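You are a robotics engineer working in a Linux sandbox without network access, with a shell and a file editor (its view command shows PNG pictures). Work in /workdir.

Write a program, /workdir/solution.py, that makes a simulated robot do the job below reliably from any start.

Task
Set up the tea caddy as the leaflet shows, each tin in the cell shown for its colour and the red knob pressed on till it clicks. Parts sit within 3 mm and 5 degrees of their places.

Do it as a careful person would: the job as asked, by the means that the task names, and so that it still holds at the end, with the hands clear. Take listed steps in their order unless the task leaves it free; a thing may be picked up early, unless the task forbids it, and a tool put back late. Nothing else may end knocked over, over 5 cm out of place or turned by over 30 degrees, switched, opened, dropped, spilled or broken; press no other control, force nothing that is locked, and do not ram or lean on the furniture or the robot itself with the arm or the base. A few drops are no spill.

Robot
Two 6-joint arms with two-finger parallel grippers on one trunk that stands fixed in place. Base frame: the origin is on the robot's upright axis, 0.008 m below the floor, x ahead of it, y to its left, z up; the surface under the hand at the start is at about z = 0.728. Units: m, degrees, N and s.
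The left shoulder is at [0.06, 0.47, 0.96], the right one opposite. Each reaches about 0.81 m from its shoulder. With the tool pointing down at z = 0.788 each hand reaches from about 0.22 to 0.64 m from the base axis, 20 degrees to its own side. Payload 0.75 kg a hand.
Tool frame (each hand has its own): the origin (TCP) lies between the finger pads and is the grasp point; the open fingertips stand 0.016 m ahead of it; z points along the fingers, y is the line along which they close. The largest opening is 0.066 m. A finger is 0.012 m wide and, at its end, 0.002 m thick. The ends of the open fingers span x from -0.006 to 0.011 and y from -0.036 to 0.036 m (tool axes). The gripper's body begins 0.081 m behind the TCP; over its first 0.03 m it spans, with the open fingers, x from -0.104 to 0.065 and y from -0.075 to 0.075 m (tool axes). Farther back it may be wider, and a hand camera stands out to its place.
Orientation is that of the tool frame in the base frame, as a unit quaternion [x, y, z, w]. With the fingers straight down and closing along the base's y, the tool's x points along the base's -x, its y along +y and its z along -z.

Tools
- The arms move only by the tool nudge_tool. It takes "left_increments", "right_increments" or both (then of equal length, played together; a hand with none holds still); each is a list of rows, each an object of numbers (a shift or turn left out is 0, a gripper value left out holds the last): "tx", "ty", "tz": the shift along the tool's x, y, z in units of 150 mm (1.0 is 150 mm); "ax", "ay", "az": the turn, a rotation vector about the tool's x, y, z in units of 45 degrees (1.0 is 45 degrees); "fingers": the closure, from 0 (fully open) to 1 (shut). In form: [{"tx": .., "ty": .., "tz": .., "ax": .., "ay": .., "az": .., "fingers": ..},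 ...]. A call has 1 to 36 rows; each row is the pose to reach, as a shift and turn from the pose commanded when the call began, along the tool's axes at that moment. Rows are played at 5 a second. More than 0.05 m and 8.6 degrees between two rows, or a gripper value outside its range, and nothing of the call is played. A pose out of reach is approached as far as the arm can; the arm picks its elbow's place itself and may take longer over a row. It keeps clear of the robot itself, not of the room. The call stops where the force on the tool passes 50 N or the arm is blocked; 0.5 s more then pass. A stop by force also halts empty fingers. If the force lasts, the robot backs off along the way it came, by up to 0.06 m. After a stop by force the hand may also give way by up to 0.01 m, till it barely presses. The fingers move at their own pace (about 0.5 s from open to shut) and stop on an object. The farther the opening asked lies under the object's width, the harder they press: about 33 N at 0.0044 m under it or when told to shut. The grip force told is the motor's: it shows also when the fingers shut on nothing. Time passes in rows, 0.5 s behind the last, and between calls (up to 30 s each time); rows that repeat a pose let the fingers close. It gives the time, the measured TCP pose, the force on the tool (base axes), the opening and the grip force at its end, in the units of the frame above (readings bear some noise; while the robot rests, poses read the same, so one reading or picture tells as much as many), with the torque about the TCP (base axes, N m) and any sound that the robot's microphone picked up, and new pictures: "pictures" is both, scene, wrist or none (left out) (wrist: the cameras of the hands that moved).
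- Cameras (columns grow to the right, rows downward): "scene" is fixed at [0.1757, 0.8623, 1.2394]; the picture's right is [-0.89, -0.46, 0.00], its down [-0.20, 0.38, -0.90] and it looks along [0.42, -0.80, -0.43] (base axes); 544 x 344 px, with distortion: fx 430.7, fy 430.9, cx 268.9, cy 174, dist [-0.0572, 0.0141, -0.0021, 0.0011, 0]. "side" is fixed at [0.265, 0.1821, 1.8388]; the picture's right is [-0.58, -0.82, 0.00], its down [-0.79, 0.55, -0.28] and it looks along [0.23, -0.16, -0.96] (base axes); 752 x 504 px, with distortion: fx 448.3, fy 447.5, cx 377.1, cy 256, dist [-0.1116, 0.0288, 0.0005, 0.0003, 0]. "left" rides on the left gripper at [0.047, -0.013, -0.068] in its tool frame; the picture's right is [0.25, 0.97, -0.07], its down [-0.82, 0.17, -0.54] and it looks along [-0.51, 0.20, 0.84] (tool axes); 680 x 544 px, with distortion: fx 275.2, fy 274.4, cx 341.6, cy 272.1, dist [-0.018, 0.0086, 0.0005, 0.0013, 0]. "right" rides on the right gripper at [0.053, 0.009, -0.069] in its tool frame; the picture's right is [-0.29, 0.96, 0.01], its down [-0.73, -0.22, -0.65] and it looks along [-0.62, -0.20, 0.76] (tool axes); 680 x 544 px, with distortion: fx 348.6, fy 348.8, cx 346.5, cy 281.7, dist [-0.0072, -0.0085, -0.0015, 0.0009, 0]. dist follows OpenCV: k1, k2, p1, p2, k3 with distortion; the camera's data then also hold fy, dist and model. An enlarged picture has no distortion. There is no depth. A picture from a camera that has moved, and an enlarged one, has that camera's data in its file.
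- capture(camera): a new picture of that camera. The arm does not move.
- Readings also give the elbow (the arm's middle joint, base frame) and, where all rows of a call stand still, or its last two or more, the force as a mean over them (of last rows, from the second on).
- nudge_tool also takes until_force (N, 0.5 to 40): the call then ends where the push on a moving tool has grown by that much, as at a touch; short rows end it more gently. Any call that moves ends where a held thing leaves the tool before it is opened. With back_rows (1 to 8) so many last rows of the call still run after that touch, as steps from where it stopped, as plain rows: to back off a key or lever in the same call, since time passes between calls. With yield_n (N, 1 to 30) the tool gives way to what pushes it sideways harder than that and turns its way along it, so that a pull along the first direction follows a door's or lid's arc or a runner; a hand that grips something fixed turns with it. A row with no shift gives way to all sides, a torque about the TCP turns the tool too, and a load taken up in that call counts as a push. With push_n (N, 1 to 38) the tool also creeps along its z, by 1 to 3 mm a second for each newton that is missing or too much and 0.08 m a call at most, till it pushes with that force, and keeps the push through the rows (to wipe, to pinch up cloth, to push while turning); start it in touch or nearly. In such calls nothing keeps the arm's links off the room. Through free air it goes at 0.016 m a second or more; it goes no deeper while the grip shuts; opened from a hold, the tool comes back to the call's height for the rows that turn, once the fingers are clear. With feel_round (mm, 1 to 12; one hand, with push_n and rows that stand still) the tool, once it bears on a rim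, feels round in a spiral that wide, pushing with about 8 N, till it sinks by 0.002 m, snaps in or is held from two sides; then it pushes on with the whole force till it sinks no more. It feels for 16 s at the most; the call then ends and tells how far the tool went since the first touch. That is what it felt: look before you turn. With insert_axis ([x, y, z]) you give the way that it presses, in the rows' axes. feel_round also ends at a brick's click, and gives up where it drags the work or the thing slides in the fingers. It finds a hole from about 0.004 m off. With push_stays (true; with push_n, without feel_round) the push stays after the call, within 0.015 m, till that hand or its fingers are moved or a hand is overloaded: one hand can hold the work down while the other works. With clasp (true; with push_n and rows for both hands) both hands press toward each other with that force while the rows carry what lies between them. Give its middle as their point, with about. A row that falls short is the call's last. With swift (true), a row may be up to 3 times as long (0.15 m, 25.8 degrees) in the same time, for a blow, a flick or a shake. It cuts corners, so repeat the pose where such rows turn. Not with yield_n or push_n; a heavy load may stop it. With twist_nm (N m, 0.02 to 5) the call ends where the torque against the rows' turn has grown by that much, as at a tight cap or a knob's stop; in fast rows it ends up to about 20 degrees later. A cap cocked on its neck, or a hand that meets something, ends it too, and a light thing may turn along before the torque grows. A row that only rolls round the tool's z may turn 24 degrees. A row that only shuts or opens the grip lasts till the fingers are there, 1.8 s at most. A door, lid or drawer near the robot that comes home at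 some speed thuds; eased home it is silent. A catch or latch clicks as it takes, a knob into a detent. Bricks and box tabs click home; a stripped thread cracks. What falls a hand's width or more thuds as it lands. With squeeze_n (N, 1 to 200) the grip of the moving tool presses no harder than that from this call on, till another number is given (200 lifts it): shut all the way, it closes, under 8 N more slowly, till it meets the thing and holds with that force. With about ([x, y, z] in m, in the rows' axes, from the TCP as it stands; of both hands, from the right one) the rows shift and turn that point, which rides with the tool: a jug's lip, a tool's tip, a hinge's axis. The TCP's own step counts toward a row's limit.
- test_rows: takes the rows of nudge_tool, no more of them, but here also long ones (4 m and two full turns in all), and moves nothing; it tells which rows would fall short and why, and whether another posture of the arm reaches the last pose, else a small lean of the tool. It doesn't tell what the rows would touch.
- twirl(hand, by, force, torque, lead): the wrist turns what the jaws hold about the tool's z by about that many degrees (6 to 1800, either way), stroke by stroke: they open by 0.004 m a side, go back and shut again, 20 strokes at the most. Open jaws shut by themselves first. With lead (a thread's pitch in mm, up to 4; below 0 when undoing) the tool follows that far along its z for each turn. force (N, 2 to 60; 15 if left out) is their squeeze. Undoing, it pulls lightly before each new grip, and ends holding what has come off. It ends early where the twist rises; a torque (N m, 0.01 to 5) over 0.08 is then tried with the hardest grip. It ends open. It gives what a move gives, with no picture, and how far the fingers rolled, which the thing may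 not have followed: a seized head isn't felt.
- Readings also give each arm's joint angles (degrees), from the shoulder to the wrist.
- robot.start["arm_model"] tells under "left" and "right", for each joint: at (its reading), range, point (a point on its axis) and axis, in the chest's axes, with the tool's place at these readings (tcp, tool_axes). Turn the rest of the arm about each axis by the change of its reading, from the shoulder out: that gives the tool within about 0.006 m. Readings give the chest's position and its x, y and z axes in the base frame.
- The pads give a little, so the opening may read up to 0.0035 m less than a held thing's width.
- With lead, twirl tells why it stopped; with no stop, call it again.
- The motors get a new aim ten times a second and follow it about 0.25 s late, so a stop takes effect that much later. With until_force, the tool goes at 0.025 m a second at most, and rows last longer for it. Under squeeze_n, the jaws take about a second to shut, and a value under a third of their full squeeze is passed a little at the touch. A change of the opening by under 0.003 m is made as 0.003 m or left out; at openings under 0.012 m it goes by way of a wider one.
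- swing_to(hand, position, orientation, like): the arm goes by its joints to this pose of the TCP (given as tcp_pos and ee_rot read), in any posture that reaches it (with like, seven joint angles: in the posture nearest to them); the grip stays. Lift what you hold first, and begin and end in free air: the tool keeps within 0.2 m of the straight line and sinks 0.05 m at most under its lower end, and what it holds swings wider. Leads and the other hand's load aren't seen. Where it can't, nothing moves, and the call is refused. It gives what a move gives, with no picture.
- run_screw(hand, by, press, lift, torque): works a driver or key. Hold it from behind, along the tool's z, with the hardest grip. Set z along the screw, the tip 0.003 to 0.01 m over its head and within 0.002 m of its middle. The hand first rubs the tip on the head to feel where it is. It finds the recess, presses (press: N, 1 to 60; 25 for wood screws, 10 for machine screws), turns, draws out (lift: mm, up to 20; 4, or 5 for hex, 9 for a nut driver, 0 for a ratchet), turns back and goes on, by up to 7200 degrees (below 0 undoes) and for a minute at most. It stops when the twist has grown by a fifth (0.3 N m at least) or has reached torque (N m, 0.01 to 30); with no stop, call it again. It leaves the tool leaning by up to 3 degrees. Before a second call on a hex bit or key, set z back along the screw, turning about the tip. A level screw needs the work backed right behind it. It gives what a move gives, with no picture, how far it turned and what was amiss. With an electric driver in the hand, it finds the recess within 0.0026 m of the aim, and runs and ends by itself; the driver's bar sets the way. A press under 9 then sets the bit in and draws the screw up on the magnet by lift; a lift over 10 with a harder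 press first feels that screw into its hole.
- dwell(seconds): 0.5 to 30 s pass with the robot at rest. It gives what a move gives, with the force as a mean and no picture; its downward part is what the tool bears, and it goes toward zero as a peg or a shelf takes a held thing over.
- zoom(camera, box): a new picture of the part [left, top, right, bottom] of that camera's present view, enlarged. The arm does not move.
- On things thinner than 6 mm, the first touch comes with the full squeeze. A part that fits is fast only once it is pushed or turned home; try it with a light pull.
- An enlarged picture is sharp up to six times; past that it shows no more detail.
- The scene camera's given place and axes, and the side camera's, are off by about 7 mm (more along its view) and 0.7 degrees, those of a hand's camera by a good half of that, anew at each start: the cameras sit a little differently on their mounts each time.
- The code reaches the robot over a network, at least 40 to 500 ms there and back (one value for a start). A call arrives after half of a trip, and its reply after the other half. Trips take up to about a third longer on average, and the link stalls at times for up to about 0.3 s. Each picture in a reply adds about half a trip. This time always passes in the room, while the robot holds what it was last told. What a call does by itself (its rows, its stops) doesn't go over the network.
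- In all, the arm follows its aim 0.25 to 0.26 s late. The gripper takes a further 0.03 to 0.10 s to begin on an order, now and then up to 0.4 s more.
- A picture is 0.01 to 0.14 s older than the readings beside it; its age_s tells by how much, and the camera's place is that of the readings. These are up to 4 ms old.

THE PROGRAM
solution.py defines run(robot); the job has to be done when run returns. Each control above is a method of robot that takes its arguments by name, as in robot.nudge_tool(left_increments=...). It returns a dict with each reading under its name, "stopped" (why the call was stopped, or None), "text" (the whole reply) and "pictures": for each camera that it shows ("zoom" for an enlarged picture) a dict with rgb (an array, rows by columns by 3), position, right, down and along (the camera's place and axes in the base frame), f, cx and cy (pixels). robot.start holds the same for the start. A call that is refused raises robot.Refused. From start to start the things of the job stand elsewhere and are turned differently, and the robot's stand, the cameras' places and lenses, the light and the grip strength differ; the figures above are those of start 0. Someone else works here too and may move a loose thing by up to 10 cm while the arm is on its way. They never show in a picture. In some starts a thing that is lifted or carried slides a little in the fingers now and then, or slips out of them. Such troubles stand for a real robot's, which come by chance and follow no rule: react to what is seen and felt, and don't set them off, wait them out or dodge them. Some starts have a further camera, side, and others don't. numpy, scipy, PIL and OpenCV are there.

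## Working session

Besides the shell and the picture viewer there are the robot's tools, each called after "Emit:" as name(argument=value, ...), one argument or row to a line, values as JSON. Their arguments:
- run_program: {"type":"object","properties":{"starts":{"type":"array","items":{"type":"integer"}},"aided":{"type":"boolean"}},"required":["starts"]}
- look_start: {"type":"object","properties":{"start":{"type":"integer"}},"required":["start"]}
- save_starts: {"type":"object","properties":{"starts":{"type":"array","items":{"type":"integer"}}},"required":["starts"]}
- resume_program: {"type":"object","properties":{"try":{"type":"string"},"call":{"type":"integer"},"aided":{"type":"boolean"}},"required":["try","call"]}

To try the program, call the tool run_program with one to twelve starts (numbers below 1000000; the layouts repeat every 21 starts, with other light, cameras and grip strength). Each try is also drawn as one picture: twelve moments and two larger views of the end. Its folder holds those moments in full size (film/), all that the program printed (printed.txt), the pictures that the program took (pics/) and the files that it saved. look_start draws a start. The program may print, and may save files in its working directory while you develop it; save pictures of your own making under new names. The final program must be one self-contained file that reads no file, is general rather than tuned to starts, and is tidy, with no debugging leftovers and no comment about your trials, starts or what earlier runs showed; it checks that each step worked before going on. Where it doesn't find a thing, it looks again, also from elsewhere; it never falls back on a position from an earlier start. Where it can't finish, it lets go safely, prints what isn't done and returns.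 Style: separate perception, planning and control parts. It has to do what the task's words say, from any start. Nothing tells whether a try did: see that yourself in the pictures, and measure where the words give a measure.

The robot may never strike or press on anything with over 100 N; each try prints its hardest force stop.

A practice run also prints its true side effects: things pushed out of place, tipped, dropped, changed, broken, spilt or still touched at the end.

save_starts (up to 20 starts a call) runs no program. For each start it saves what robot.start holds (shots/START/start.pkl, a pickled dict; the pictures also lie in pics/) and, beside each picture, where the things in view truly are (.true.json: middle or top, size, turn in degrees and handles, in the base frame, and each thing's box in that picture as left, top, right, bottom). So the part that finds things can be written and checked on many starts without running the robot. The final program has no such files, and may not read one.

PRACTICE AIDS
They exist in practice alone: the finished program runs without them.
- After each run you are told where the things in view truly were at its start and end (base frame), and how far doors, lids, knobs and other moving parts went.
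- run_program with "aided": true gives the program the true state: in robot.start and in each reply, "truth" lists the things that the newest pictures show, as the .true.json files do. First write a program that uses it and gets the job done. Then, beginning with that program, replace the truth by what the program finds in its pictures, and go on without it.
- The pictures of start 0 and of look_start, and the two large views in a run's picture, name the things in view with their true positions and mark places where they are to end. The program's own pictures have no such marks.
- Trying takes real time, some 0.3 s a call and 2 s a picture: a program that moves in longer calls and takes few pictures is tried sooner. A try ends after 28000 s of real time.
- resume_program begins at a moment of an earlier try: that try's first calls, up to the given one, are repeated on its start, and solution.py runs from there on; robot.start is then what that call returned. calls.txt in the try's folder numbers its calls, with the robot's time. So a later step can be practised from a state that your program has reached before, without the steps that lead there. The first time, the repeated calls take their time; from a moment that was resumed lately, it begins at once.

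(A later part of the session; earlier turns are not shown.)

```bash
cd /workdir && cat src/a_geometry.py src/b_shapes.py src/c_parts.py
```

```text
import itertools
import os

os.environ.setdefault("OPENBLAS_NUM_THREADS", "1")

import cv2
import numpy as np
from scipy.optimize import least_squares, linear_sum_assignment
from scipy.spatial import ConvexHull
from scipy.spatial.transform import Rotation

cv2.setNumThreads(1)

MM = 0.001
DEG = np.pi / 180
TABLE_GUESS = 0.725   # only where the search begins; the height is measured
X, Y, Z = np.eye(3)


class Trouble(Exception):
    """A step could not be done or could not be confirmed."""


# =============================================================================
# Geometry
# =============================================================================

def norm(v):
    return float(np.linalg.norm(v))


def unit(v):
    return v / (np.linalg.norm(v, axis=-1, keepdims=True) + 1e-12)


def turn(rotvec):
    return cv2.Rodrigues(np.asarray(rotvec, float))[0]


def rotvec(R):
    return Rotation.from_matrix(R).as_rotvec()


def pose(R=np.eye(3), p=(0, 0, 0)):
    T = np.eye(4)
    T[:3, :3], T[:3, 3] = R, p
    return T


def shift(p):
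    return pose(p=p)


def inverse(T):
    return pose(T[:3, :3].T, -T[:3, :3].T @ T[:3, 3])


def apply(T, points):
    return np.asarray(points) @ T[:3, :3].T + T[:3, 3]


def twist(xi):
    """The pose for a shift xi[:3] and a turn xi[3:]."""
    return pose(turn(xi[3:]), xi[:3])


def difference(A, B):
    """Shift and turn that lead from A to B, in A's axes."""
    D = inverse(A) @ B
    return np.r_[D[:3, 3], rotvec(D[:3, :3])]


def between(A, B, share):
    return A @ twist(share * difference(A, B))


def yaw_of(T):
    return float(np.arctan2(T[1, 0], T[0, 0]))


def wrap(angle):
    return (angle + np.pi) % (2 * np.pi) - np.pi


class Frame:
    """A pose that rides on a parent frame, or stands in the base frame."""

    def __init__(self, local, parent=None):
        self.local, self.parent = local, parent

    @property
    def T(self):
        return self.local if self.parent is None else self.parent.T @ self.local

    @property
    def p(self):
        return self.T[:3, 3]

    def put(self, T, parent=None):
        self.parent = parent
        self.local = T if parent is None else inverse(parent.T) @ T

    def rides_on(self, other):
        return self is other or (self.parent is not None and self.parent.rides_on(other))


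# =============================================================================
# Shapes of the parts (mm, at nominal size; the common scale is measured)
# =============================================================================

# Colours as log(R/G), log(G/B).
CHROMA = {
    "table": (-0.12, 0.02), "grey": (0.0, 0.0), "oak": (0.40, 0.62), "birch": (0.16, 0.32), "blue": (0.0, -1.30),
    "red": (1.30, 0.0), "orange": (0.72, 0.95), "yellow": (0.17, 1.45), "green": (-0.75, 0.80),
    "teal": (-1.05, -0.05), "purple": (0.62, -1.0), "white": (0.02, 0.03), "black": (0.0, -0.05),
}
DARK_COLOURS = ("grey", "black")
TIN_COLOURS = ("red", "orange", "yellow", "green", "teal", "purple", "white", "black")


def hull_planes(points):
    return np.unique(np.round(ConvexHull(points).equations, 7), axis=0)


def corners(lo, hi):
    return np.array(list(itertools.product(*zip(lo, hi))), float)


def skin_points(vertices, spacing=12 * MM):
    """Points along the edges and face diagonals of a convex solid, with its corners."""
    pairs = {tuple(sorted(pair)) for face in ConvexHull(vertices).simplices for pair in itertools.combinations(face, 2)}
    points = np.vstack([np.linspace(vertices[a], vertices[b], int(2 * norm(vertices[a] - vertices[b]) / spacing) + 2)
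                        for a, b in pairs])
    points = points[np.argsort(-np.linalg.norm((points - vertices.mean(0)) / np.ptp(vertices, axis=0), axis=1))]
    return np.vstack([vertices, points[np.unique(points // spacing, axis=0, return_index=True)[1]]])


class Shape:
    """Convex solids for occlusion and clearance, and edge samples for fitting.

    An edge sample is a point, the edge's direction there and a direction out of the material.
    """

    def __init__(self, solids, lines=()):
        self.solids = [np.asarray(s, float) * MM for s in solids]
        planes = [hull_planes(s) for s in self.solids]
        most = max(map(len, planes))
        self.planes = np.array([np.resize(p, (most, 4)) for p in planes], np.float32).transpose(1, 0, 2)
        self.vertices = np.vstack(self.solids)
        self.centre = (self.vertices.min(0) + self.vertices.max(0)) / 2
        self.radius = np.linalg.norm(self.vertices - self.centre, axis=1).max()
        self.skin = np.vstack([skin_points(s) for s in self.solids])
        first, samples = self.solids[0], []
        for a, b in lines:
            faces = planes[0][np.abs(planes[0] @ np.r_[(first[a] + first[b]) / 2, 1]) < 1e-6]
            samples += [(p, unit(first[b] - first[a]), unit(faces[:, :3].sum(0)))
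                        for p in np.linspace(first[a], first[b], int(norm(first[b] - first[a]) / MM) + 2)[1:-1]]
        self.edges = np.reshape(samples, (-1, 3, 3))

    def edge_samples(self, eye):
        return self.edges

    def distance(self, points):
        """A lower bound of each point's distance from the shape; below 0 inside."""
        return (self.planes[..., :3] @ points.T.astype(np.float32) + self.planes[..., 3:]).max(0).min(0)

    def hit(self, eye, rays):
        """How far along each ray the shape is first met (inf if never)."""
        slope = self.planes[..., :3] @ rays.T.astype(np.float32)
        slope[slope == 0] = 1e-12
        t = -(self.planes[..., :3] @ eye.astype(np.float32) + self.planes[..., 3])[..., None] / slope
        enter = np.where(slope < 0, t, 0).max(0)
        leave = np.where(slope > 0, t, np.inf).min(0)
        return np.where(enter < leave, enter, np.inf).min(0)


class Blocks(Shape):
    """A union of boxes, each given as (x0, x1, y0, y1, z0, z1)."""

    def __init__(self, boxes, spacing=3.0):
        boxes = [(np.minimum(b[0::2], b[1::2]), np.maximum(b[0::2], b[1::2])) for b in boxes]
        super().__init__([corners(lo, hi) for lo, hi in boxes])
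        samples = []
        for (lo, hi), a, su, sv in itertools.product(boxes, range(3), (-1, 1), (-1, 1)):
            along, u, v = np.eye(3)[a], su * np.eye(3)[a - 1], sv * np.eye(3)[a - 2]
            half = (hi - lo) / 2
            count = max(1, int((2 * half[a] - 3) / spacing))
            steps = (np.arange(count) - (count - 1) / 2) * spacing
            points = ((lo + hi) / 2 + half * (u + v) + np.outer(steps, along)) * MM
            free = np.all([self.distance(points + 0.1 * MM * d) > 0 for d in (u + v, u - v, v - u)], axis=0)
            samples += [(p, along, unit(u + v)) for p in points[free]]
        self.edges = np.array(samples)

    def add_hole(self, centre, radius):
        """Add the rim of a hole that runs along x."""
        angle = np.linspace(0, 2 * np.pi, 24, endpoint=False)[:, None]
        radial = np.cos(angle) * Y + np.sin(angle) * Z
        rim = (np.asarray(centre) + radius * radial) * MM
        face = X if self.distance(rim[:1] + 0.1 * MM * X)[0] > 0 else -X
        self.edges = np.vstack([self.edges, np.stack([rim, np.cross(X, radial), unit(face - radial)], 1)])


class Turned(Shape):
    """A body of revolution about z; each section is a convex profile of (radius, z) points."""

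    def __init__(self, sections, spacing=3.0):
        angle = np.linspace(0, 2 * np.pi, 16, endpoint=False)
        super().__init__([[(r * np.cos(a), r * np.sin(a), z) for r, z in s for a in angle] for s in sections])
        self.sections, self.spacing = [np.array(s) * MM for s in sections], spacing * MM

    def edge_samples(self, eye):
        samples = []
        for profile in self.sections:
            steps = np.diff(np.vstack([(0, profile[0, 1]), profile, (0, profile[-1, 1])]), axis=0)
            normals = unit(np.c_[steps[:, 1], -steps[:, 0]])
            for k, (r, z) in enumerate(profile):
                angle = np.linspace(0, 2 * np.pi, int(2 * np.pi * r / self.spacing) + 6, endpoint=False)[:, None]
                radial = np.cos(angle) * X + np.sin(angle) * Y
                points = r * radial + z * Z
                below, above = (n[0] * radial + n[1] * Z for n in normals[k:k + 2])
                seen = (((eye - points) * below).sum(1) > 0) | (((eye - points) * above).sum(1) > 0)
                samples.append(np.stack([points, np.cross(Z, radial), unit(below + above)], 1)[seen])
            for (r, z0), (r1, z1) in zip(profile, profile[1:]):
                if r == r1 and norm(eye[:2]) > 1.02 * r:
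                    for side in (-1, 1):
                        out = turn(Z * (np.arctan2(eye[1], eye[0]) + side * np.arccos(r / norm(eye[:2])))) @ X
                        heights = np.arange(z0 + self.spacing / 2, z1, self.spacing)
                        samples.append(np.reshape([(r * out + z * Z, Z, out) for z in heights], (-1, 3, 3)))
        return np.vstack(samples)


class Body(Frame):
    def __init__(self, name, shape, colour, local, scale=1.0, parent=None):
        super().__init__(local, parent)
        self.name, self.shape, self.colour, self.scale = name, shape, colour, scale

    def at(self, x, y, z):
        """The point with these nominal coordinates (mm), in the base frame."""
        return apply(self.T, np.array([x, y, z]) * MM * self.scale)

    def outside(self, points):
        return apply(self.T, np.asarray(points) * self.scale)

    def inside(self, points):
        return apply(inverse(self.T), points) / self.scale

    def distance(self, points):
        return self.shape.distance(self.inside(points)) * self.scale


# The caddy's x runs to the robot's right and its y to the back. Plates stand on their x axis.
LENGTH, WIDTH, RIM, FLOOR, POST, POST_TOP, HOLE = 137.9, 72.8, 55.0, 6.0, 10.0, 156.8, 135.1
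PITCH, POCKET = 65.0, 76.0
PLATE, DIVIDER_HEIGHT, CARD_HEIGHT, SLOT_PITCH, SLOT_FLOOR = 5.0, 44.0, 115.0, 40.0, 8.0
TIN_RADIUS, TIN_HEIGHT = 23.8, 85.0
ROD_LENGTH, ROD_RADIUS, ROD_HEAD, ROD_STUB, ROD_AXIS = 329.0, 8.0, 18.0, 13.0, 23.0
KNOB_RADIUS, KNOB_HEIGHT = 14.0, 21.0


def caddy_shape(wall=5.9, liner=10.2, groove=3.25):
    boxes = [(-LENGTH, LENGTH, -WIDTH, WIDTH, 0, FLOOR), (-58, 58, 79.2, 84.7, FLOOR, RIM)]
    ribs = [-LENGTH + wall - groove, -PITCH, 0, PITCH, LENGTH - wall + groove]
    for s in (-1, 1):
        boxes += [(-LENGTH, LENGTH, s * (WIDTH - wall), s * WIDTH, FLOOR, RIM),
                  (s * (LENGTH - wall), s * LENGTH, wall - WIDTH, WIDTH - wall, FLOOR, RIM),
                  (s * LENGTH, s * (LENGTH + POST), -21.9, 21.9, 0, POST_TOP),
                  (s * 51, s * 58, WIDTH, 79.2, FLOOR, RIM)]
        boxes += [(a + groove, b - groove, s * (WIDTH - liner), s * (WIDTH - wall), FLOOR, RIM)
                  for a, b in zip(ribs, ribs[1:])]
        boxes += [(s * (LENGTH - liner), s * (LENGTH - wall), t * groove, t * (WIDTH - liner), FLOOR, RIM)
                  for t in (-1, 1)]
    shape = Blocks(boxes)
    for x in (-LENGTH - POST, -LENGTH, LENGTH, LENGTH + POST):
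        shape.add_hole((x, 0, HOLE), 8.6)
    return shape


def plate_shape(length, height, notches=(), notch_z=(0, 0)):
    t, ends = PLATE / 2, [-length / 2 - 3, *notches, length / 2 + 3]
    whole = (notch_z[1], height) if notch_z[0] == 0 else (0, notch_z[0])
    teeth = [(a + 3, b - 3, -t, t, *notch_z) for a, b in zip(ends, ends[1:]) if notches]
    return Blocks([(-length / 2, length / 2, -t, t, *whole)] + teeth)


CADDY = caddy_shape()
SHORT = plate_shape(131.5, DIVIDER_HEIGHT, [0], (22, DIVIDER_HEIGHT))
LONG = plate_shape(261.5, DIVIDER_HEIGHT, [-PITCH, 0, PITCH], (0, 22))
CARD = plate_shape(100, CARD_HEIGHT)
RACK = Blocks([(s * 27, s * 45, y + 3.5, y + 36.5, 0, 26) for s in (-1, 1) for y in (-80, -40, 0, 40)]
              + [(s * 27, s * 45, t * 83.5, t * 98, 0, 26) for s in (-1, 1) for t in (-1, 1)])
REST = Blocks([(s * 85, s * 105, -18, 18, 0, 25) for s in (-1, 1)] + [(-85, 85, -7, 7, 0, 8)])
TIN = Turned([[(TIN_RADIUS, 2.5), (TIN_RADIUS, TIN_HEIGHT)]])
ROD = Turned([[(12, 0), (14, 2), (14, ROD_HEAD)],
              [(ROD_RADIUS, ROD_HEAD), (ROD_RADIUS, ROD_LENGTH - ROD_STUB - 3), (5.5, ROD_LENGTH - ROD_STUB)],
              [(5, ROD_LENGTH - ROD_STUB), (5, ROD_LENGTH - 1), (4, ROD_LENGTH)]])
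KNOB = Turned([[(KNOB_RADIUS, 0), (KNOB_RADIUS, 18), (11, KNOB_HEIGHT)]])

# The gripper in tool axes; a finger's y counts outward from its pad.
PINCH = np.array([3.3, 0, 14]) * MM
FINGER_END = np.array([(-1.8, 0.2, 16.2), (8.4, 0.2, 16.2), (8.4, 1.9, 16.2), (-1.8, 1.9, 16.2),
                       (-14, 3.3, -24), (20.7, 3.3, -24), (17, 18.4, -24), (-10.4, 18.4, -24)])
FINGER_ROOT = np.array([(-20, 5, -47), (27, 5, -47), (24, 31, -47), (-17, 31, -47),
                        (-16, 5, -75), (23, 5, -75), (23, 31, -75), (-16, 31, -75)])
FINGERS = [Shape([FINGER_END * (1, s, 1), np.vstack([FINGER_END[4:], FINGER_ROOT]) * (1, s, 1)],
                 lines=[(0, 1), (1, 2), (2, 3), (3, 0), (0, 4), (1, 5), (2, 6), (3, 7)]) for s in (-1, 1)]
LINKS = [Blocks([(-32, 32, -45, 45, 0, 330)], 50), Blocks([(-25, 25, -45, 45, 0, 315)], 50)]
OPENING = 66 * MM
TRUNK = Blocks([(-100, 172, -600, 600, 700, 835)] + [(-40, 150, s * 380, s * 560, 835, 1000) for s in (-1, 1)], 500)


def palm_shape(lens):
    x, y, z = lens / MM
    return Blocks([(-24, 30, -75, 75, -99, -75), (-28, 28, -30, 30, -215, -99), (-108, -28, -23, 23, -140, -98),
                   (30, x + 20, y - 15, y + 15, z - 22, z + 6)], 500)
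```

```bash
cd /workdir && cat src/d_kinematics.py src/e_vision.py
```

```text
# =============================================================================
# The arms as the program knows them
# =============================================================================

UPPER_ARM, FOREARM, HAND, CRANK = 0.30585, 0.3, 0.1997, 0.196
REACH = 0.596
MOVING_JOINTS = [0, 1, 3, 4, 5, 6]


class Chain:
    """One arm's kinematics, with the errors of its readings and the mount of its camera."""

    def __init__(self, name, start):
        model = start["arm_model"][name]
        self.name, self.side = name, 1 if name == "left" else -1
        self.shoulder = np.add(start["chest position"], model["point"][1])
        self.signs = np.where([1, 0, 0, 1, 0, 1], np.sign(model["axis"][0][2]), 1)
        self.limits = np.array(model["range"])[MOVING_JOINTS] * DEG
        self.offsets, self.sag = np.zeros(6), np.zeros(6)
        self.mount = inverse(self.forward(self.read(start))) @ camera_pose(start["pictures"][name])
        self.palm = palm_shape(self.mount[:3, 3])

    def frames(self, q):
        """The poses of upper arm, forearm and tool."""
        waist = turn(Z * q[0])
        upper = pose(waist @ turn(Y * (q[1] + CRANK)), self.shoulder)
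        fore = pose(waist @ turn(Y * (q[1] + q[2])), apply(upper, Z * UPPER_ARM))
        R = fore[:3, :3] @ turn(Z * q[3]) @ turn(Y * q[4]) @ turn(Z * q[5])
        return upper, fore, pose(R, apply(fore, Z * FOREARM) + HAND * R[:, 2])

    def forward(self, q):
        return self.frames(q)[2]

    def jacobian(self, q, point=(0, 0, 0)):
        """Shift of a point of the tool, and the tool's turn, per turn of each joint."""
        upper, fore, tool = self.frames(q)
        axes = np.array([Z, upper[:3, 1], fore[:3, 1], fore[:3, 2], fore[:3, :3] @ turn(Z * q[3]) @ Y, tool[:3, 2]])
        pivots = np.array([self.shoulder] * 2 + [fore[:3, 3]] * 2 + [apply(fore, Z * FOREARM)] * 2)
        return np.vstack([np.cross(axes, apply(tool, point) - pivots).T, axes.T])

    def wrist(self, T):
        return T[:3, 3] - HAND * T[:3, 2] - self.shoulder

    def solve(self, T):
        w = self.wrist(T)
        bend = np.arccos(np.clip((w @ w - UPPER_ARM ** 2 - FOREARM ** 2) / (2 * UPPER_ARM * FOREARM), -1, 1))
        lean = np.arctan2(norm(w[:2]), w[2]) - np.arctan2(FOREARM * np.sin(bend), UPPER_ARM + FOREARM * np.cos(bend))
        waist = np.arctan2(w[1], w[0])
        M = (turn(Z * waist) @ turn(Y * (lean + bend))).T @ T[:3, :3]
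        return np.array([waist, lean - CRANK, bend + CRANK, np.arctan2(M[1, 2], M[0, 2]),
                         np.arccos(np.clip(M[2, 2], -1, 1)), np.arctan2(M[2, 1], -M[2, 0])])

    def read(self, reply):
        """The joint readings, sharpened by the finer reading of the tool's pose."""
        q = np.array(reply[self.name + "_joint angles"])[MOVING_JOINTS] * self.signs * DEG
        T = self.forward(q)
        gap = np.r_[reply[self.name + "_tcp_pos"] - T[:3, 3],
                    rotvec(Rotation.from_quat(reply[self.name + "_ee_rot"]).as_matrix() @ T[:3, :3].T)]
        J, weights = self.jacobian(q), np.repeat([200.0, 1.0], 3)
        return q + np.linalg.solve(J.T * weights @ J + np.eye(6), J.T @ (weights * gap))

    def levers(self, q):
        """The lever of the hand's weight about each joint."""
        return -self.jacobian(q, (-0.01, 0, -0.1))[2]

    def error(self, q):
        return self.offsets + self.sag * self.levers(q)

    def readings_for(self, T):
        """The joint readings at which the tool truly stands at T."""
        q = self.solve(T)
        return q - self.error(q - self.offsets)

    def strain(self, T):
        """0 for an easy posture, 1 where the arm's range ends."""
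        reach = norm(self.wrist(T))
        if reach > REACH:
            return 1 + (reach - REACH) / 0.03
        q = self.solve(T) - self.offsets
        room = min(np.minimum(q - self.limits[:, 0], self.limits[:, 1] - q).min(), q[4] - 12 * DEG)
        return max(0, 1 + (reach - REACH) / 0.03, 1 - (room - 3 * DEG) / (12 * DEG), 1 + (0.2 - reach) / 0.04)


class Limb:
    """The bodies of an arm at one moment. trim is what a picture has added to the tool's pose."""

    def __init__(self, chain, q, width):
        self.chain, self.q, self.width, self.trim = chain, q, width, pose()
        self.tool = Body("hand", chain.palm, "grey", pose())
        self.camera = Frame(chain.mount, self.tool)
        self.fingers = [Body("finger", shape, "grey", pose(), parent=self.tool) for shape in FINGERS]
        self.links = [Body("arm", shape, "grey", pose()) for shape in LINKS]
        self.bodies = [self.tool, *self.fingers, *self.links]
        self.outer = [self.tool, *self.fingers, self.links[1]]
        self.place()

    def place(self):
        self.links[0].local, self.links[1].local, tool = self.chain.frames(self.q + self.chain.error(self.q))
        self.tool.local, self.camera.local = tool @ self.trim, self.chain.mount
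        for finger, side in zip(self.fingers, (-1, 1)):
            finger.local = shift(side * self.width / 2 * Y)


# =============================================================================
# Perception: pictures, and fitting the shapes' edges to them
# =============================================================================

def camera_pose(picture):
    u, _, v = np.linalg.svd(np.array([picture["right"], picture["down"], picture["along"]]).T)
    return pose(u @ v, picture["position"])


def chroma(rgb):
    log = np.log(np.asarray(rgb, np.float32) + 6)
    return log[..., :2] - log[..., 1:]


class View:
    """A picture, its lens and the frame of the camera that took it."""

    def __init__(self, picture, camera, masks=()):
        self.rgb, self.camera, self.masks = np.ascontiguousarray(picture["rgb"]), camera, list(masks)
        self.focal = np.array([picture["f"], picture.get("fy", picture["f"])])
        self.middle = np.array([picture["cx"], picture["cy"]]) - 0.5
        self.dist = np.array(picture.get("dist", np.zeros(5)), float)
        self.size = np.array(self.rgb.shape[1::-1])

    def project(self, points):
        """Pixels of base-frame points; far outside the picture for points that the lens can't see."""
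        q = apply(inverse(self.camera.T), points)
        x, y = np.moveaxis(q[..., :2] / np.maximum(q[..., 2:], 1e-4), -1, 0)
        k1, k2, p1, p2, k3 = self.dist
        r = x * x + y * y
        bent = r < 4
        gain = 1 + bent * r * (k1 + r * (k2 + r * k3))
        return np.stack([x * gain + bent * (2 * p1 * x * y + p2 * (r + 2 * x * x)),
                         y * gain + bent * (p1 * (r + 2 * y * y) + 2 * p2 * x * y)], -1) * self.focal + self.middle

    def rays(self, pixels):
        flat = ((np.asarray(pixels, float) - self.middle) / self.focal).reshape(-1, 1, 2)
        flat = cv2.undistortPoints(flat, np.eye(3), self.dist)[:, 0]
        return unit(np.c_[flat, np.ones(len(flat))]) @ self.camera.T[:3, :3].T

    def holds(self, pixels, margin=3):
        return np.all((pixels > margin) & (pixels < self.size - 1 - margin), axis=-1)

    def colours(self, pixels):
        """The picture's colours at an array of pixels with two leading axes."""
        return cv2.remap(self.rgb, pixels.astype(np.float32), None, cv2.INTER_LINEAR, borderMode=cv2.BORDER_REPLICATE)


def first_hits(eye, points, bodies):
    """For rays from eye through points: share of the way to the first body met, and that body's index."""
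    nearest, index = np.full(len(points), np.inf), np.full(len(points), -1)
    directions = unit(points - eye)
    for k, body in enumerate(bodies):
        to_centre = body.outside(body.shape.centre) - eye
        near = np.flatnonzero(to_centre @ to_centre - np.maximum(directions @ to_centre, 0) ** 2
                              < (body.shape.radius * body.scale) ** 2)
        if len(near):
            local_eye = body.inside(eye)
            t = body.shape.hit(local_eye, body.inside(points[near]) - local_eye)
            closer = t < nearest[near]
            nearest[near[closer]], index[near[closer]] = t[closer], k
    return nearest, index


class Edges:
    """The edge samples of one body that one view should show, and the colour step expected at each."""

    def __init__(self, view, body, scene):
        self.view, self.body = view, body
        eye, R = view.camera.p, body.T[:3, :3]
        samples = body.shape.edge_samples(body.inside(eye))
        pixels = view.project(body.outside(samples[:, 0]))
        across = np.linalg.norm(np.cross(samples[:, 1] @ R.T, unit(body.outside(samples[:, 0]) - eye)), axis=1)
        keep = view.holds(pixels, 4) & (across > 0.3)
        travelled = np.cumsum(np.minimum(np.linalg.norm(np.diff(pixels[keep], axis=0, prepend=0), axis=1), 7)) // 7
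        samples = samples[keep][np.diff(travelled, prepend=-1) > 0]
        scene = list(scene) + view.masks
        points, out = body.outside(samples[:, 0]), samples[:, 2] @ R.T
        seen = first_hits(eye, points + 0.2 * MM * out, scene)[0] > 1
        samples, points, out = samples[seen], points[seen], out[seen]
        aside = unit(np.cross(samples[:, 1] @ R.T, points - eye))
        aside *= np.where((aside * out).sum(1) < 0, -1, 1)[:, None]
        pixel = np.linalg.norm(points - eye, axis=1, keepdims=True) / view.focal[0]
        behind = first_hits(eye, points + 2.5 * pixel * aside, scene)[1]
        palette = np.array([CHROMA[b.colour] for b in scene] + [CHROMA["table"]])
        self.step = np.array(CHROMA[body.colour]) - palette[behind]
        dark = np.array([b.colour in DARK_COLOURS for b in scene] + [False], int)
        self.darker = (body.colour in DARK_COLOURS) - dark[behind]
        self.outline = (np.linalg.norm(self.step, axis=1) > 0.1) | (self.darker != 0)
        self.local, self.along, self.aside = samples[:, 0], samples[:, 1], aside @ R

    def __len__(self):
        return len(self.local)

    def place(self):
        """Project the samples; `pull` is how a point's movement shifts its edge in the picture."""
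        view, R = self.view, self.body.T[:3, :3]
        self.points = self.body.outside(self.local)
        self.pixels = view.project(self.points)
        slopes = np.stack([view.project(self.points + 1e-5 * d) - self.pixels for d in np.eye(3)], -1) / 1e-5
        self.tangent = unit(np.einsum("nij,nj->ni", slopes, self.along @ R.T))
        self.normal = self.tangent[:, ::-1] * (1, -1)
        self.pull = np.einsum("ni,nij->nj", self.normal, slopes)
        flip = np.where((self.pull * (self.aside @ R.T)).sum(1) < 0, -1, 1)[:, None]
        self.normal, self.pull = self.normal * flip, self.pull * flip

    def candidates(self, reach, count=5):
        """Offsets (px along the normal) and weights of the likeliest picture edges near each sample."""
        offsets = np.arange(-reach - 3, reach + 4)
        line = self.pixels[:, None] + offsets[:, None] * self.normal[:, None]
        profile = np.mean([self.view.colours(line + a * self.tangent[:, None]) for a in (-3, -1.5, 0, 1.5, 3)],
                          axis=0, dtype=np.float32)
        change = profile[:, 4:-2] - profile[:, 2:-4]
        light = change.mean(2)
        slope = np.sqrt(light ** 2 + 2 * ((change - light[..., None]) ** 2).sum(2))
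        inner, outer = (profile[:, :-6] + profile[:, 1:-5]) / 2, (profile[:, 6:] + profile[:, 5:-1]) / 2
        contrast = slope / ((inner + outer).mean(2) / 2 + 25)
        expected = self.step[:, None]
        size = np.linalg.norm(expected, axis=2)
        found = chroma(inner) - chroma(outer)
        share = np.clip((found * expected).sum(2) / (size ** 2 + 1e-6), 0.7, 1.2)
        misfit = np.linalg.norm(found - share[..., None] * expected, axis=2) / (0.16 + 0.12 * size)
        weight = contrast ** 2 / (contrast ** 2 + 0.1 ** 2) * np.exp(-misfit ** 2 / 2)
        rise = self.darker[:, None] * np.log((outer.max(2) + 6) / (inner.max(2) + 6))
        weight *= np.where(self.darker[:, None] == 0, 1, np.clip(rise / 0.4, 0, 1))
        before, after = np.roll(slope, 1, 1), np.roll(slope, -1, 1)
        weight *= (slope >= before) & (slope > after) & self.view.holds(line[:, 3:-3])
        weight[:, [0, -1]] = 0
        where = offsets[3:-3] + np.clip((before - after) / (2 * np.minimum(before + after - 2 * slope, -1e-6)), -1, 1)
        best = np.argsort(-weight, axis=1)[:, :count]
        return np.take_along_axis(where, best, 1), np.take_along_axis(weight, best, 1)


class Fit:
    """Moves the loose frames until the bodies' edges lie on the edges in the views.

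    sights are pairs of a view and a body. loose maps a frame to how far it may be off: six spreads (shift, turn, in its own axes)
    or a matrix whose columns are independent twists.
    """

    def __init__(self, sights, scene, loose, rounds=(1.0, 0.35, 0.08)):
        self.frames = list(loose)
        self.spreads = [np.diag(s) if np.ndim(s) == 1 else s for s in loose.values()]
        self.starts = [f.local.copy() for f in self.frames]
        self.cuts = np.cumsum([0] + [s.shape[1] for s in self.spreads])
        self.state = np.zeros(self.cuts[-1])
        self.covariance = np.eye(len(self.state))
        self.edges = []
        for width in rounds:
            self.edges = [e for e in (Edges(v, b, scene) for v, b in sights) if len(e)]
            if self.edges:
                self._settle(width)

    def _jacobian(self, edges):
        columns = []
        for frame, spread in zip(self.frames, self.spreads):
            sign = int(edges.body.rides_on(frame)) - int(edges.view.camera.rides_on(frame))
            T = frame.T
            moment = np.cross(edges.points - T[:3, 3], edges.pull)
            columns.append(sign * np.c_[edges.pull @ T[:3, :3], moment @ T[:3, :3]] @ spread)
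        return np.hstack(columns)

    def _settle(self, width):
        """Softly assign picture edges to samples, ever more narrowly, and solve for the state."""
        parts = []
        for edges in self.edges:
            edges.place()
            J = self._jacobian(edges)
            blur = np.clip(width * np.linalg.norm(J, axis=1), 1.2, 30)
            parts.append((J, blur, *edges.candidates(int(2.2 * np.percentile(blur, 80)) + 2), edges.outline))
        J, blur, offsets, weights, outline = (np.concatenate(p) for p in zip(*parts))
        start = self.state.copy()
        for narrowing in np.geomspace(1, 0.2, 10):
            sigma = np.maximum(blur * narrowing, 0.8)
            gaps = offsets - (J @ (self.state - start))[:, None]
            belief = weights * np.exp(-0.5 * (gaps / sigma[:, None]) ** 2)
            total = belief.sum(1)
            aim = (belief * offsets).sum(1) / (total + 1e-9)
            trust = total / (total + 0.15) * np.where(outline, 1, 0.6 / sigma) / (2.5 + 0.5 * sigma ** 2)
            information = J.T @ (J * trust[:, None]) + np.eye(len(start))
            self.state = np.linalg.solve(information, J.T @ (trust * (aim + J @ start)))
        self.covariance = np.linalg.inv(information)
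        gaps = offsets - (J @ (self.state - start))[:, None]
        matched = ((np.abs(gaps) < 1.6) & (weights > 0.08)).any(1)
        ends = np.cumsum([len(e) for e in self.edges])[:-1]
        for edges, part, gap in zip(self.edges, np.split(matched, ends), np.split(aim - J @ (self.state - start), ends)):
            edges.matched, edges.gap = part, gap
        self._write(self.state)

    def _write(self, state):
        for k, frame in enumerate(self.frames):
            frame.local = self.starts[k] @ twist(self.spreads[k] @ state[self.cuts[k]:self.cuts[k + 1]])

    def undo(self):
        self._write(0 * self.state)

    def redo(self):
        self._write(self.state)

    def support(self, body=None, view=None):
        """How many outline samples found their edge, and their share of those in view."""
        hits = [e.matched[e.outline] for e in self.edges if body in (None, e.body) and view in (None, e.view)]
        hits = np.concatenate(hits + [np.zeros(0, bool)])
        return int(hits.sum()), hits.sum() / max(len(hits), 1)
```

```bash
cd /workdir && cat src/f_calibration.py src/g_tracking.py src/h_planning.py src/h_planning2.py
```

```text
def spreads(shifts, turns):
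    """Spreads for a fit, from mm and degrees."""
    return np.r_[np.ones(3) * shifts * MM, np.ones(3) * turns * DEG]


class Shot:
    """A hand camera's picture, with both arms as they stood."""

    def __init__(self, picture, arm, other):
        self.picture = picture
        self.limb, self.other = (Limb(a.chain, a.q, a.width) for a in (arm, other))
        self.view = View(picture, self.limb.camera, self.limb.fingers + self.other.bodies)

    def refresh(self):
        self.limb.place()
        self.other.place()


def calibrate_mount(chain, shots):
    """Find the camera's place on the hand from the outlines of the fingers."""
    camera, sights = Frame(chain.mount), []
    for shot in shots:
        fingers = [Body(f.name, f.shape, f.colour, f.local) for f in shot.limb.fingers]
        view = View(shot.picture, camera, fingers)
        sights += [(view, finger) for finger in fingers]
    fit = Fit(sights, [], {camera: spreads((3, 3, 6), 0.25)}, rounds=(1.3, 0.8, 0.4, 0.2, 0.1))
    if fit.support()[1] < 0.5:
        raise Trouble(f"the {chain.name} camera doesn't show its fingers clearly")
    chain.mount = camera.local
    return fit


class Calibration:
    """Joint errors, the parts' scale and the caddy's pose, from the cameras' poses relative to the caddy."""

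    ARM_SPREADS = np.array([0.7, 0.5, 0.6, 2.5, 2.5, 3.5, 0, 0.6, 1.2, 4, 4, 0, 0.25, 0.25, 0.25]) * DEG

    def __init__(self, chains, caddy):
        self.chains, self.mounts = chains, [chain.mount for chain in chains]
        self.caddy, self.guess = caddy, caddy.T.copy()
        self.sightings, self.state = [], np.zeros(35)

    def add(self, shot, spread):
        """Locate a shot's camera by the caddy's edges; tell whether that succeeded."""
        camera, limb, caddy = shot.view.camera, shot.limb, self.caddy
        fit = Fit([(shot.view, caddy)], [caddy], {camera: spread}, rounds=(1, 0.6, 0.3, 0.12, 0.03))
        seen = inverse(caddy.T) @ camera.T
        seen[:3, 3] /= caddy.scale
        fit.undo()
        count, share = fit.support()
        if count < 50 or share < 0.6:
            return False
        covariance = fit.covariance * np.outer(spread, spread) + np.diag(spreads(0.3, 0.06) ** 2)
        whiten = np.linalg.cholesky(np.linalg.inv(covariance)).T
        self.sightings.append((limb.chain, limb.q, limb.chain.levers(limb.q), seen, whiten))
        return True

    def _adopt(self, x):
        for chain, mount, values in zip(self.chains, self.mounts, x[:30].reshape(2, 15) * self.ARM_SPREADS):
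            chain.offsets, chain.sag = values[:6], values[6:12]
            chain.mount = shift(PINCH) @ pose(turn(values[12:])) @ shift(-PINCH) @ mount
        self.caddy.scale = 1 + 0.06 * x[30]
        self.caddy.put(self.guess @ twist(np.r_[0.05 * x[31:34], 0, 0, 0.2 * x[34]]))

    def _misfits(self, x):
        self._adopt(x)
        gaps = [whiten @ difference(self.caddy.T @ pose(seen[:3, :3], self.caddy.scale * seen[:3, 3]),
                                    chain.forward(q + chain.offsets + chain.sag * levers) @ chain.mount)
                for chain, q, levers, seen, whiten in self.sightings]
        return np.concatenate([x] + [gap / (1 + gap @ gap / 30) ** 0.25 for gap in gaps])

    def solve(self):
        self.state = least_squares(self._misfits, self.state, ftol=1e-3, max_nfev=20).x
        self._adopt(self.state)


def spread_about(body, T, spread):
    """The body's twists for spreads that are given about another pose."""
    A = inverse(body.T) @ T
    R = A[:3, :3]
    return np.block([[R, np.cross(A[:3, 3], R.T).T], [0 * R, R]]) * spread


class Eyes:
    """Takes pictures with the hand cameras and keeps the world's poses up to date."""

    def __init__(self, robot, world, arms):
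        self.robot, self.world, self.arms = robot, world, arms

    def _other(self, arm):
        return self.arms[arm is self.arms[0]]

    def shot(self, arm):
        return Shot(self.robot.capture(camera=arm.name)["pictures"][arm.name], arm, self._other(arm))

    def views(self, arm, focus=None):
        """The arm's present view, and an enlargement around the focus points if that shows more."""
        masks = arm.fingers + self._other(arm).bodies
        views = [View(self.robot.capture(camera=arm.name)["pictures"][arm.name], arm.camera, masks)]
        if focus is not None:
            pixels, size = views[0].project(focus), views[0].size
            half = size / 2 * max(np.max((np.ptp(pixels, axis=0) + 50) / size), 0.25)
            if half[0] < 0.33 * size[0] and views[0].holds(pixels).any():
                middle = np.clip((pixels.min(0) + pixels.max(0)) / 2, half, size - half)
                box = [int(v) for v in np.r_[middle - half, middle + half]]
                views.append(View(self.robot.zoom(camera=arm.name, box=box)["pictures"]["zoom"], arm.camera, masks))
        return views

    def fit(self, views, loose, rounds=(1.0, 0.5, 0.2, 0.06)):
        """Fit the loose bodies, and trim the poses of the hands that look."""
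        bodies = list(loose)
        looking = [arm for arm in self.arms if any(view.camera is arm.camera for view in views)]
        hands = {arm.tool: spreads(1.0, 0.3) for arm in looking}
        return Fit(list(itertools.product(views, bodies)), self.world.things, {**loose, **hands}, rounds)

    def track(self, views, loose, least=0.55):
        """Update the loose bodies from the views; return those that aren't where they were thought to be."""
        for wider in (1, 3):
            fit = self.fit(views, {body: wider * spread for body, spread in loose.items()})
            lost = [body for body in loose if fit.support(body)[0] < 8 or fit.support(body)[1] < least]
            if not lost:
                break
            fit.undo()
        for arm in self.arms:
            arm.adopt_trim()
        return lost


# =============================================================================
# Planning: grips, viewpoints and routes that keep clear of everything
# =============================================================================

class World:
    """What is known of the things on the table."""

    def __init__(self):
        self.trunk = Body("trunk", TRUNK, "grey", pose())
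        self.things, self.table, self.scale = [], TABLE_GUESS, 1.0
        self.floor = TABLE_GUESS + 0.19   # hands stay above this until the things are known

    def add(self, name, shape, colour, T):
        self.things.append(Body(name, shape, colour, T, self.scale))
        return self.things[-1]


class Obstacles:
    def __init__(self, bodies, floor):
        self.bodies, self.floor = bodies, floor
        self.skins = [body.outside(body.shape.skin) for body in bodies]
        self.lo, self.hi = (np.reshape([f(skin, axis=0) for skin in self.skins], (-1, 3)) for f in (np.min, np.max))

    def gap(self, bodies, most):
        """The least distance between the bodies and the obstacles, counted up to `most`."""
        for body in bodies:
            skin = body.outside(body.shape.skin)
            lo, hi = skin.min(0) - most, skin.max(0) + most
            most = min(most, skin[:, 2].min() - self.floor)
            for k in np.flatnonzero(np.all((self.lo < hi) & (self.hi > lo), axis=1)):
                mine = skin[np.all((skin > self.lo[k] - most) & (skin < self.hi[k] + most), axis=1)]
                theirs = self.skins[k][np.all((self.skins[k] > lo) & (self.skins[k] < hi), axis=1)]
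                most = min(self.bodies[k].distance(mine).min(initial=most), body.distance(theirs).min(initial=most))
                if most < 0:
                    return float(most)
        return float(most)


def pinch(point, azimuth, lean, cant=0.0):
    """The tool's pose when it pinches a point from above; it leans along the azimuth and cants across it."""
    R = turn(Z * azimuth * DEG) @ turn(X * cant * DEG) @ turn(Y * (180 - lean) * DEG)
    return pose(R, point - R @ PINCH)


def spun(T, count=24):
    return [T @ pose(turn(Z * 2 * np.pi * k / count)) for k in range(count)]


class Station:
    """Where a part is taken or left: its equally good poses, the hand's way out, and the fingers' opening."""

    def __init__(self, poses, way_out, width, ignore=()):
        self.poses, self.way_out, self.width, self.ignore = poses, way_out, width, ignore


class Planner:
    def __init__(self, world, arms):
        self.world, self.arms = world, arms

    def obstacles(self, arm=None, ignore=()):
        """All things but those in this arm's hand; with an arm, also the other arm."""
        bodies = [b for b in self.world.things if b not in ignore and not (arm and b.rides_on(arm.tool))]
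        others = [b for other in self.arms if arm and other is not arm for b in other.bodies]
        return Obstacles(bodies + others + [self.world.trunk], self.world.floor)

    @staticmethod
    def ghost(arm, T, width=None):
        return Limb(arm.chain, arm.chain.readings_for(T), arm.width if width is None else width)

    def _best_stand(self, arm, grip, station, obstacles, bound):
        """The cheapest of a station's poses for this grip, if one costs less than the bound."""
        options = []
        for T in station.poses:
            strain = arm.chain.strain(T @ grip)
            if strain <= 1:
                strain = max(strain, arm.chain.strain(shift(station.way_out) @ T @ grip))
            if strain <= 1:
                options.append((0.5 * strain ** 2 + 0.03 * abs(arm.chain.solve(T @ grip)[5]), T))
        best = None
        for cost, T in sorted(options, key=lambda option: option[0]):
            if cost >= bound:
                break
            gap = 10 * MM
            for share in (0, 0.4, 1):
                gap = obstacles.gap(self.ghost(arm, shift(share * station.way_out) @ T @ grip, station.width).outer, gap)
                total = cost + ((10 * MM - gap) / (6 * MM)) ** 3 if gap > MM else np.inf
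                if total >= bound:
                    break
            else:
                bound, best = total, T
        return bound, best

    def choose(self, arm, part, grips, stations, bound=20.0):
        """The best of the (cost, grip) pairs: its whole cost, the grip and the part's pose at each station."""
        obstacles = [self.obstacles(ignore=(part, *station.ignore)) for station in stations]
        best = None
        for cost, grip in sorted(grips, key=lambda option: option[0]):
            poses = []
            while cost < bound and len(poses) < len(stations):
                more, T = self._best_stand(arm, grip, stations[len(poses)], obstacles[len(poses)], bound - cost)
                cost = np.inf if T is None else cost + more
                poses.append(T)
            if cost < bound:
                bound, best = cost, (cost, grip, poses)
        return best

    def _waypoints(self, chain, corners):
        """Joint readings, a row apart, along straight lines in joint space."""
        path = [corners[0]]
        for a, b in zip(corners, corners[1:]):
            poses = [chain.forward(q) for q in np.linspace(a, b, 7)]
            steps = np.array([difference(A, B) for A, B in zip(poses, poses[1:])])
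            rows = max(6 * np.linalg.norm(steps[:, :3], axis=1).max() / 0.03,
                       6 * np.linalg.norm(steps[:, 3:], axis=1).max() / (6.5 * DEG), np.abs(b - a).max() / (8 * DEG))
            path += list(np.linspace(a, b, int(rows) + 2)[1:])
        return path

    def route(self, arm, goal, width=None):
        """A path to the goal: straight if that is free, else raised and drawn in toward the shoulder."""
        chain, obstacles = arm.chain, self.obstacles(arm)
        ghost = Limb(chain, arm.q, max(arm.width, width or 0))
        load = [Body(b.name, b.shape, b.colour, b.local, b.scale, ghost.tool)
                for b in self.world.things if b.parent is arm.tool]

        def gap(q):
            ghost.q = q
            ghost.place()
            return obstacles.gap(load + ghost.outer, 25 * MM)

        def lifted(q, rise, draw):
            T = shift(rise * Z) @ chain.forward(q)
            w = chain.wrist(T)
            out = min(max(norm(w[:2]) - draw, min(norm(w[:2]), 0.3)), np.sqrt(max(REACH ** 2 - w[2] ** 2, 0.04)))
            return chain.solve(shift((out / norm(w[:2]) - 1) * w * (1, 1, 0)) @ T)

        start, end = arm.q, chain.readings_for(goal)
        ends = [(chain.forward(q)[:3, 3], gap(q) - 2 * MM) for q in (start, end)]
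        top = max(p[2] for p, _ in ends)
        ways = [[]] + [[lifted(q, max(top + rise - p[2], 0), draw) for q, (p, _) in zip((start, end), ends)]
                       for draw in (0, 0.12) for rise in (-0.12, -0.06, 0, 0.04, 0.08, 0.13, 0.2)]
        best, most = None, -8 * MM
        for corners in ways:
            path, spare = self._waypoints(chain, [start, *corners, end]), 0
            for q in path[1:-1]:
                found = gap(q)
                need = min(22 * MM, *(g + 0.15 * norm(ghost.tool.p - p) for p, g in ends))
                spare = min(spare, found - need)
                if spare <= most:
                    break
            else:
                best, most = path[1:], spare
                if spare == 0:
                    break
        return best

    @staticmethod
    def gaze(chain, eye, target, roll):
        """The tool's pose with its camera at eye and the target just beyond the fingertips in the picture."""
        sight, wanted = unit(PINCH + 11 * MM * X - chain.mount[:3, 3]), unit(np.subtract(target, eye))
        out = np.subtract(eye, chain.shoulder)
        R = turn(Z * (np.arctan2(out[1], out[0]) + roll * DEG)) @ turn(Y * np.pi)
        R = turn(unit(np.cross(R @ sight, wanted)) * np.arccos(np.clip(R @ sight @ wanted, -1, 1))) @ R
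        return pose(R, eye - R @ chain.mount[:3, 3])

    def viewpoints(self, arm, points, distance, elevation, crowd=(), ignore=()):
        """Tool poses from which this arm sees the points, the best first. crowd: bodies that will be near."""
        chain, target = arm.chain, points.mean(0)
        things = [b for b in self.world.things if b not in ignore and not b.rides_on(arm.tool)] + list(crowd)
        obstacles, options = Obstacles(things + [self.world.trunk], self.world.floor), []
        for azimuth, rise, far in itertools.product(range(0, 360, 20), (-12, 0, 12, 24), (1, 1.25, 1.6)):
            eye = target + far * distance * turn(Z * azimuth * DEG) @ turn(-Y * (elevation + rise) * DEG) @ X
            if norm(eye - chain.shoulder) > REACH + 0.12:
                continue
            cost = 4 * np.mean(first_hits(eye, points, things)[0] < 1) + abs(rise) / 24 + 2 * (far - 1)
            for roll in range(-120, 121, 40):
                T = self.gaze(chain, eye, target, roll)
                if chain.strain(T) < 0.7:
                    options.append((cost + 0.25 * np.abs(chain.solve(T) - arm.q).max(), T))
        for _, T in sorted(options, key=lambda option: option[0]):
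            if obstacles.gap(self.ghost(arm, T, OPENING).outer, 40 * MM) > 35 * MM:
                yield T


# Camera places (left arm; mirrored for the right), points looked at, the hand's roll and opening.
SURVEY = [((0.36, 0.42, 1.20), (0.50, 0.38), 0, 66), ((0.48, 0.34, 1.20), (0.62, 0.28), 70, 66),
          ((0.46, 0.24, 1.12), (0.60, 0.02), -50, 48), ((0.39, 0.14, 1.10), (0.62, 0.00), 30, 66),
          ((0.32, 0.08, 1.08), (0.62, 0.00), 80, 30), ((0.27, 0.22, 1.21), (0.48, 0.04), -10, 66),
          ((0.30, 0.30, 1.08), (0.62, 0.02), 0, 48)]


def caddy_places(planner, caddy):
    """Poses where both hands can work from above, with their costs and the loose things in the way."""
    world, places = planner.world, []
    small = [b for b in world.things if b.name == "knob" or b.name.endswith("tin")]
    rest = planner.obstacles(ignore=[caddy, *small])
    rest.floor = 0
    for x, y, yaw in itertools.product(np.arange(0.265, 0.34, 0.01), np.arange(-0.02, 0.07, 0.02), (-100, -90, -80)):
        ghost = Body("caddy", CADDY, "oak", pose(turn(Z * yaw * DEG), (x, y, world.table)), world.scale)
        gap = rest.gap([ghost], 50 * MM)
        near = [b for b in small if ghost.distance(b.outside(b.shape.skin)).min() < 20 * MM]
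        if gap > 8 * MM:
            places.append((((50 * MM - gap) / (20 * MM)) ** 2 + len(near) + ((y - 0.01) / 0.04) ** 2
                           + ((x - 0.28) / 0.04) ** 2 + abs(yaw + 90) / 20, ghost.T, near))
    return sorted(places, key=lambda place: place[0])


def plan_carry(planner, caddy):
    """Where to, how high and by which grips the caddy is carried."""
    goal = caddy_places(planner, caddy)[0][1]
    obstacles = planner.obstacles(ignore=[caddy])
    for height in np.arange(40, 131, 10) * MM:
        way = [shift(height * Z) @ between(caddy.T, goal, share) for share in np.linspace(0, 1, 12)]
        if obstacles.gap([Body("caddy", CADDY, "oak", T, caddy.scale) for T in way[1:-1]], 20 * MM) > 14 * MM:
            break
    grips = {}
    for arm in planner.arms:
        best = None
        for cost, grip in post_grips(caddy, -arm.chain.side):
            thickness = (POST if abs(grip[0, 1]) > 0.5 else 43.8) * MM * caddy.scale
            station = Station([caddy.T], 50 * MM * Z, min(thickness + 24 * MM, OPENING))
            stations = [station, Station([goal], station.way_out, station.width)]
            joints = np.array([arm.chain.solve(T @ grip) for T in way])
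            if np.abs(np.diff(joints, axis=0)).max() < 25 * DEG:
                plan = planner.choose(arm, caddy, [(cost, grip)], stations + [Station([T], 0 * Z, thickness) for T in way[::2]],
                                      best or 20.0)
                if plan:
                    best, grips[arm] = plan[0], (grip, station, thickness)
        if best is None:
            raise Trouble(f"the {arm.name} hand can't carry the caddy")
    return goal, height, grips
```

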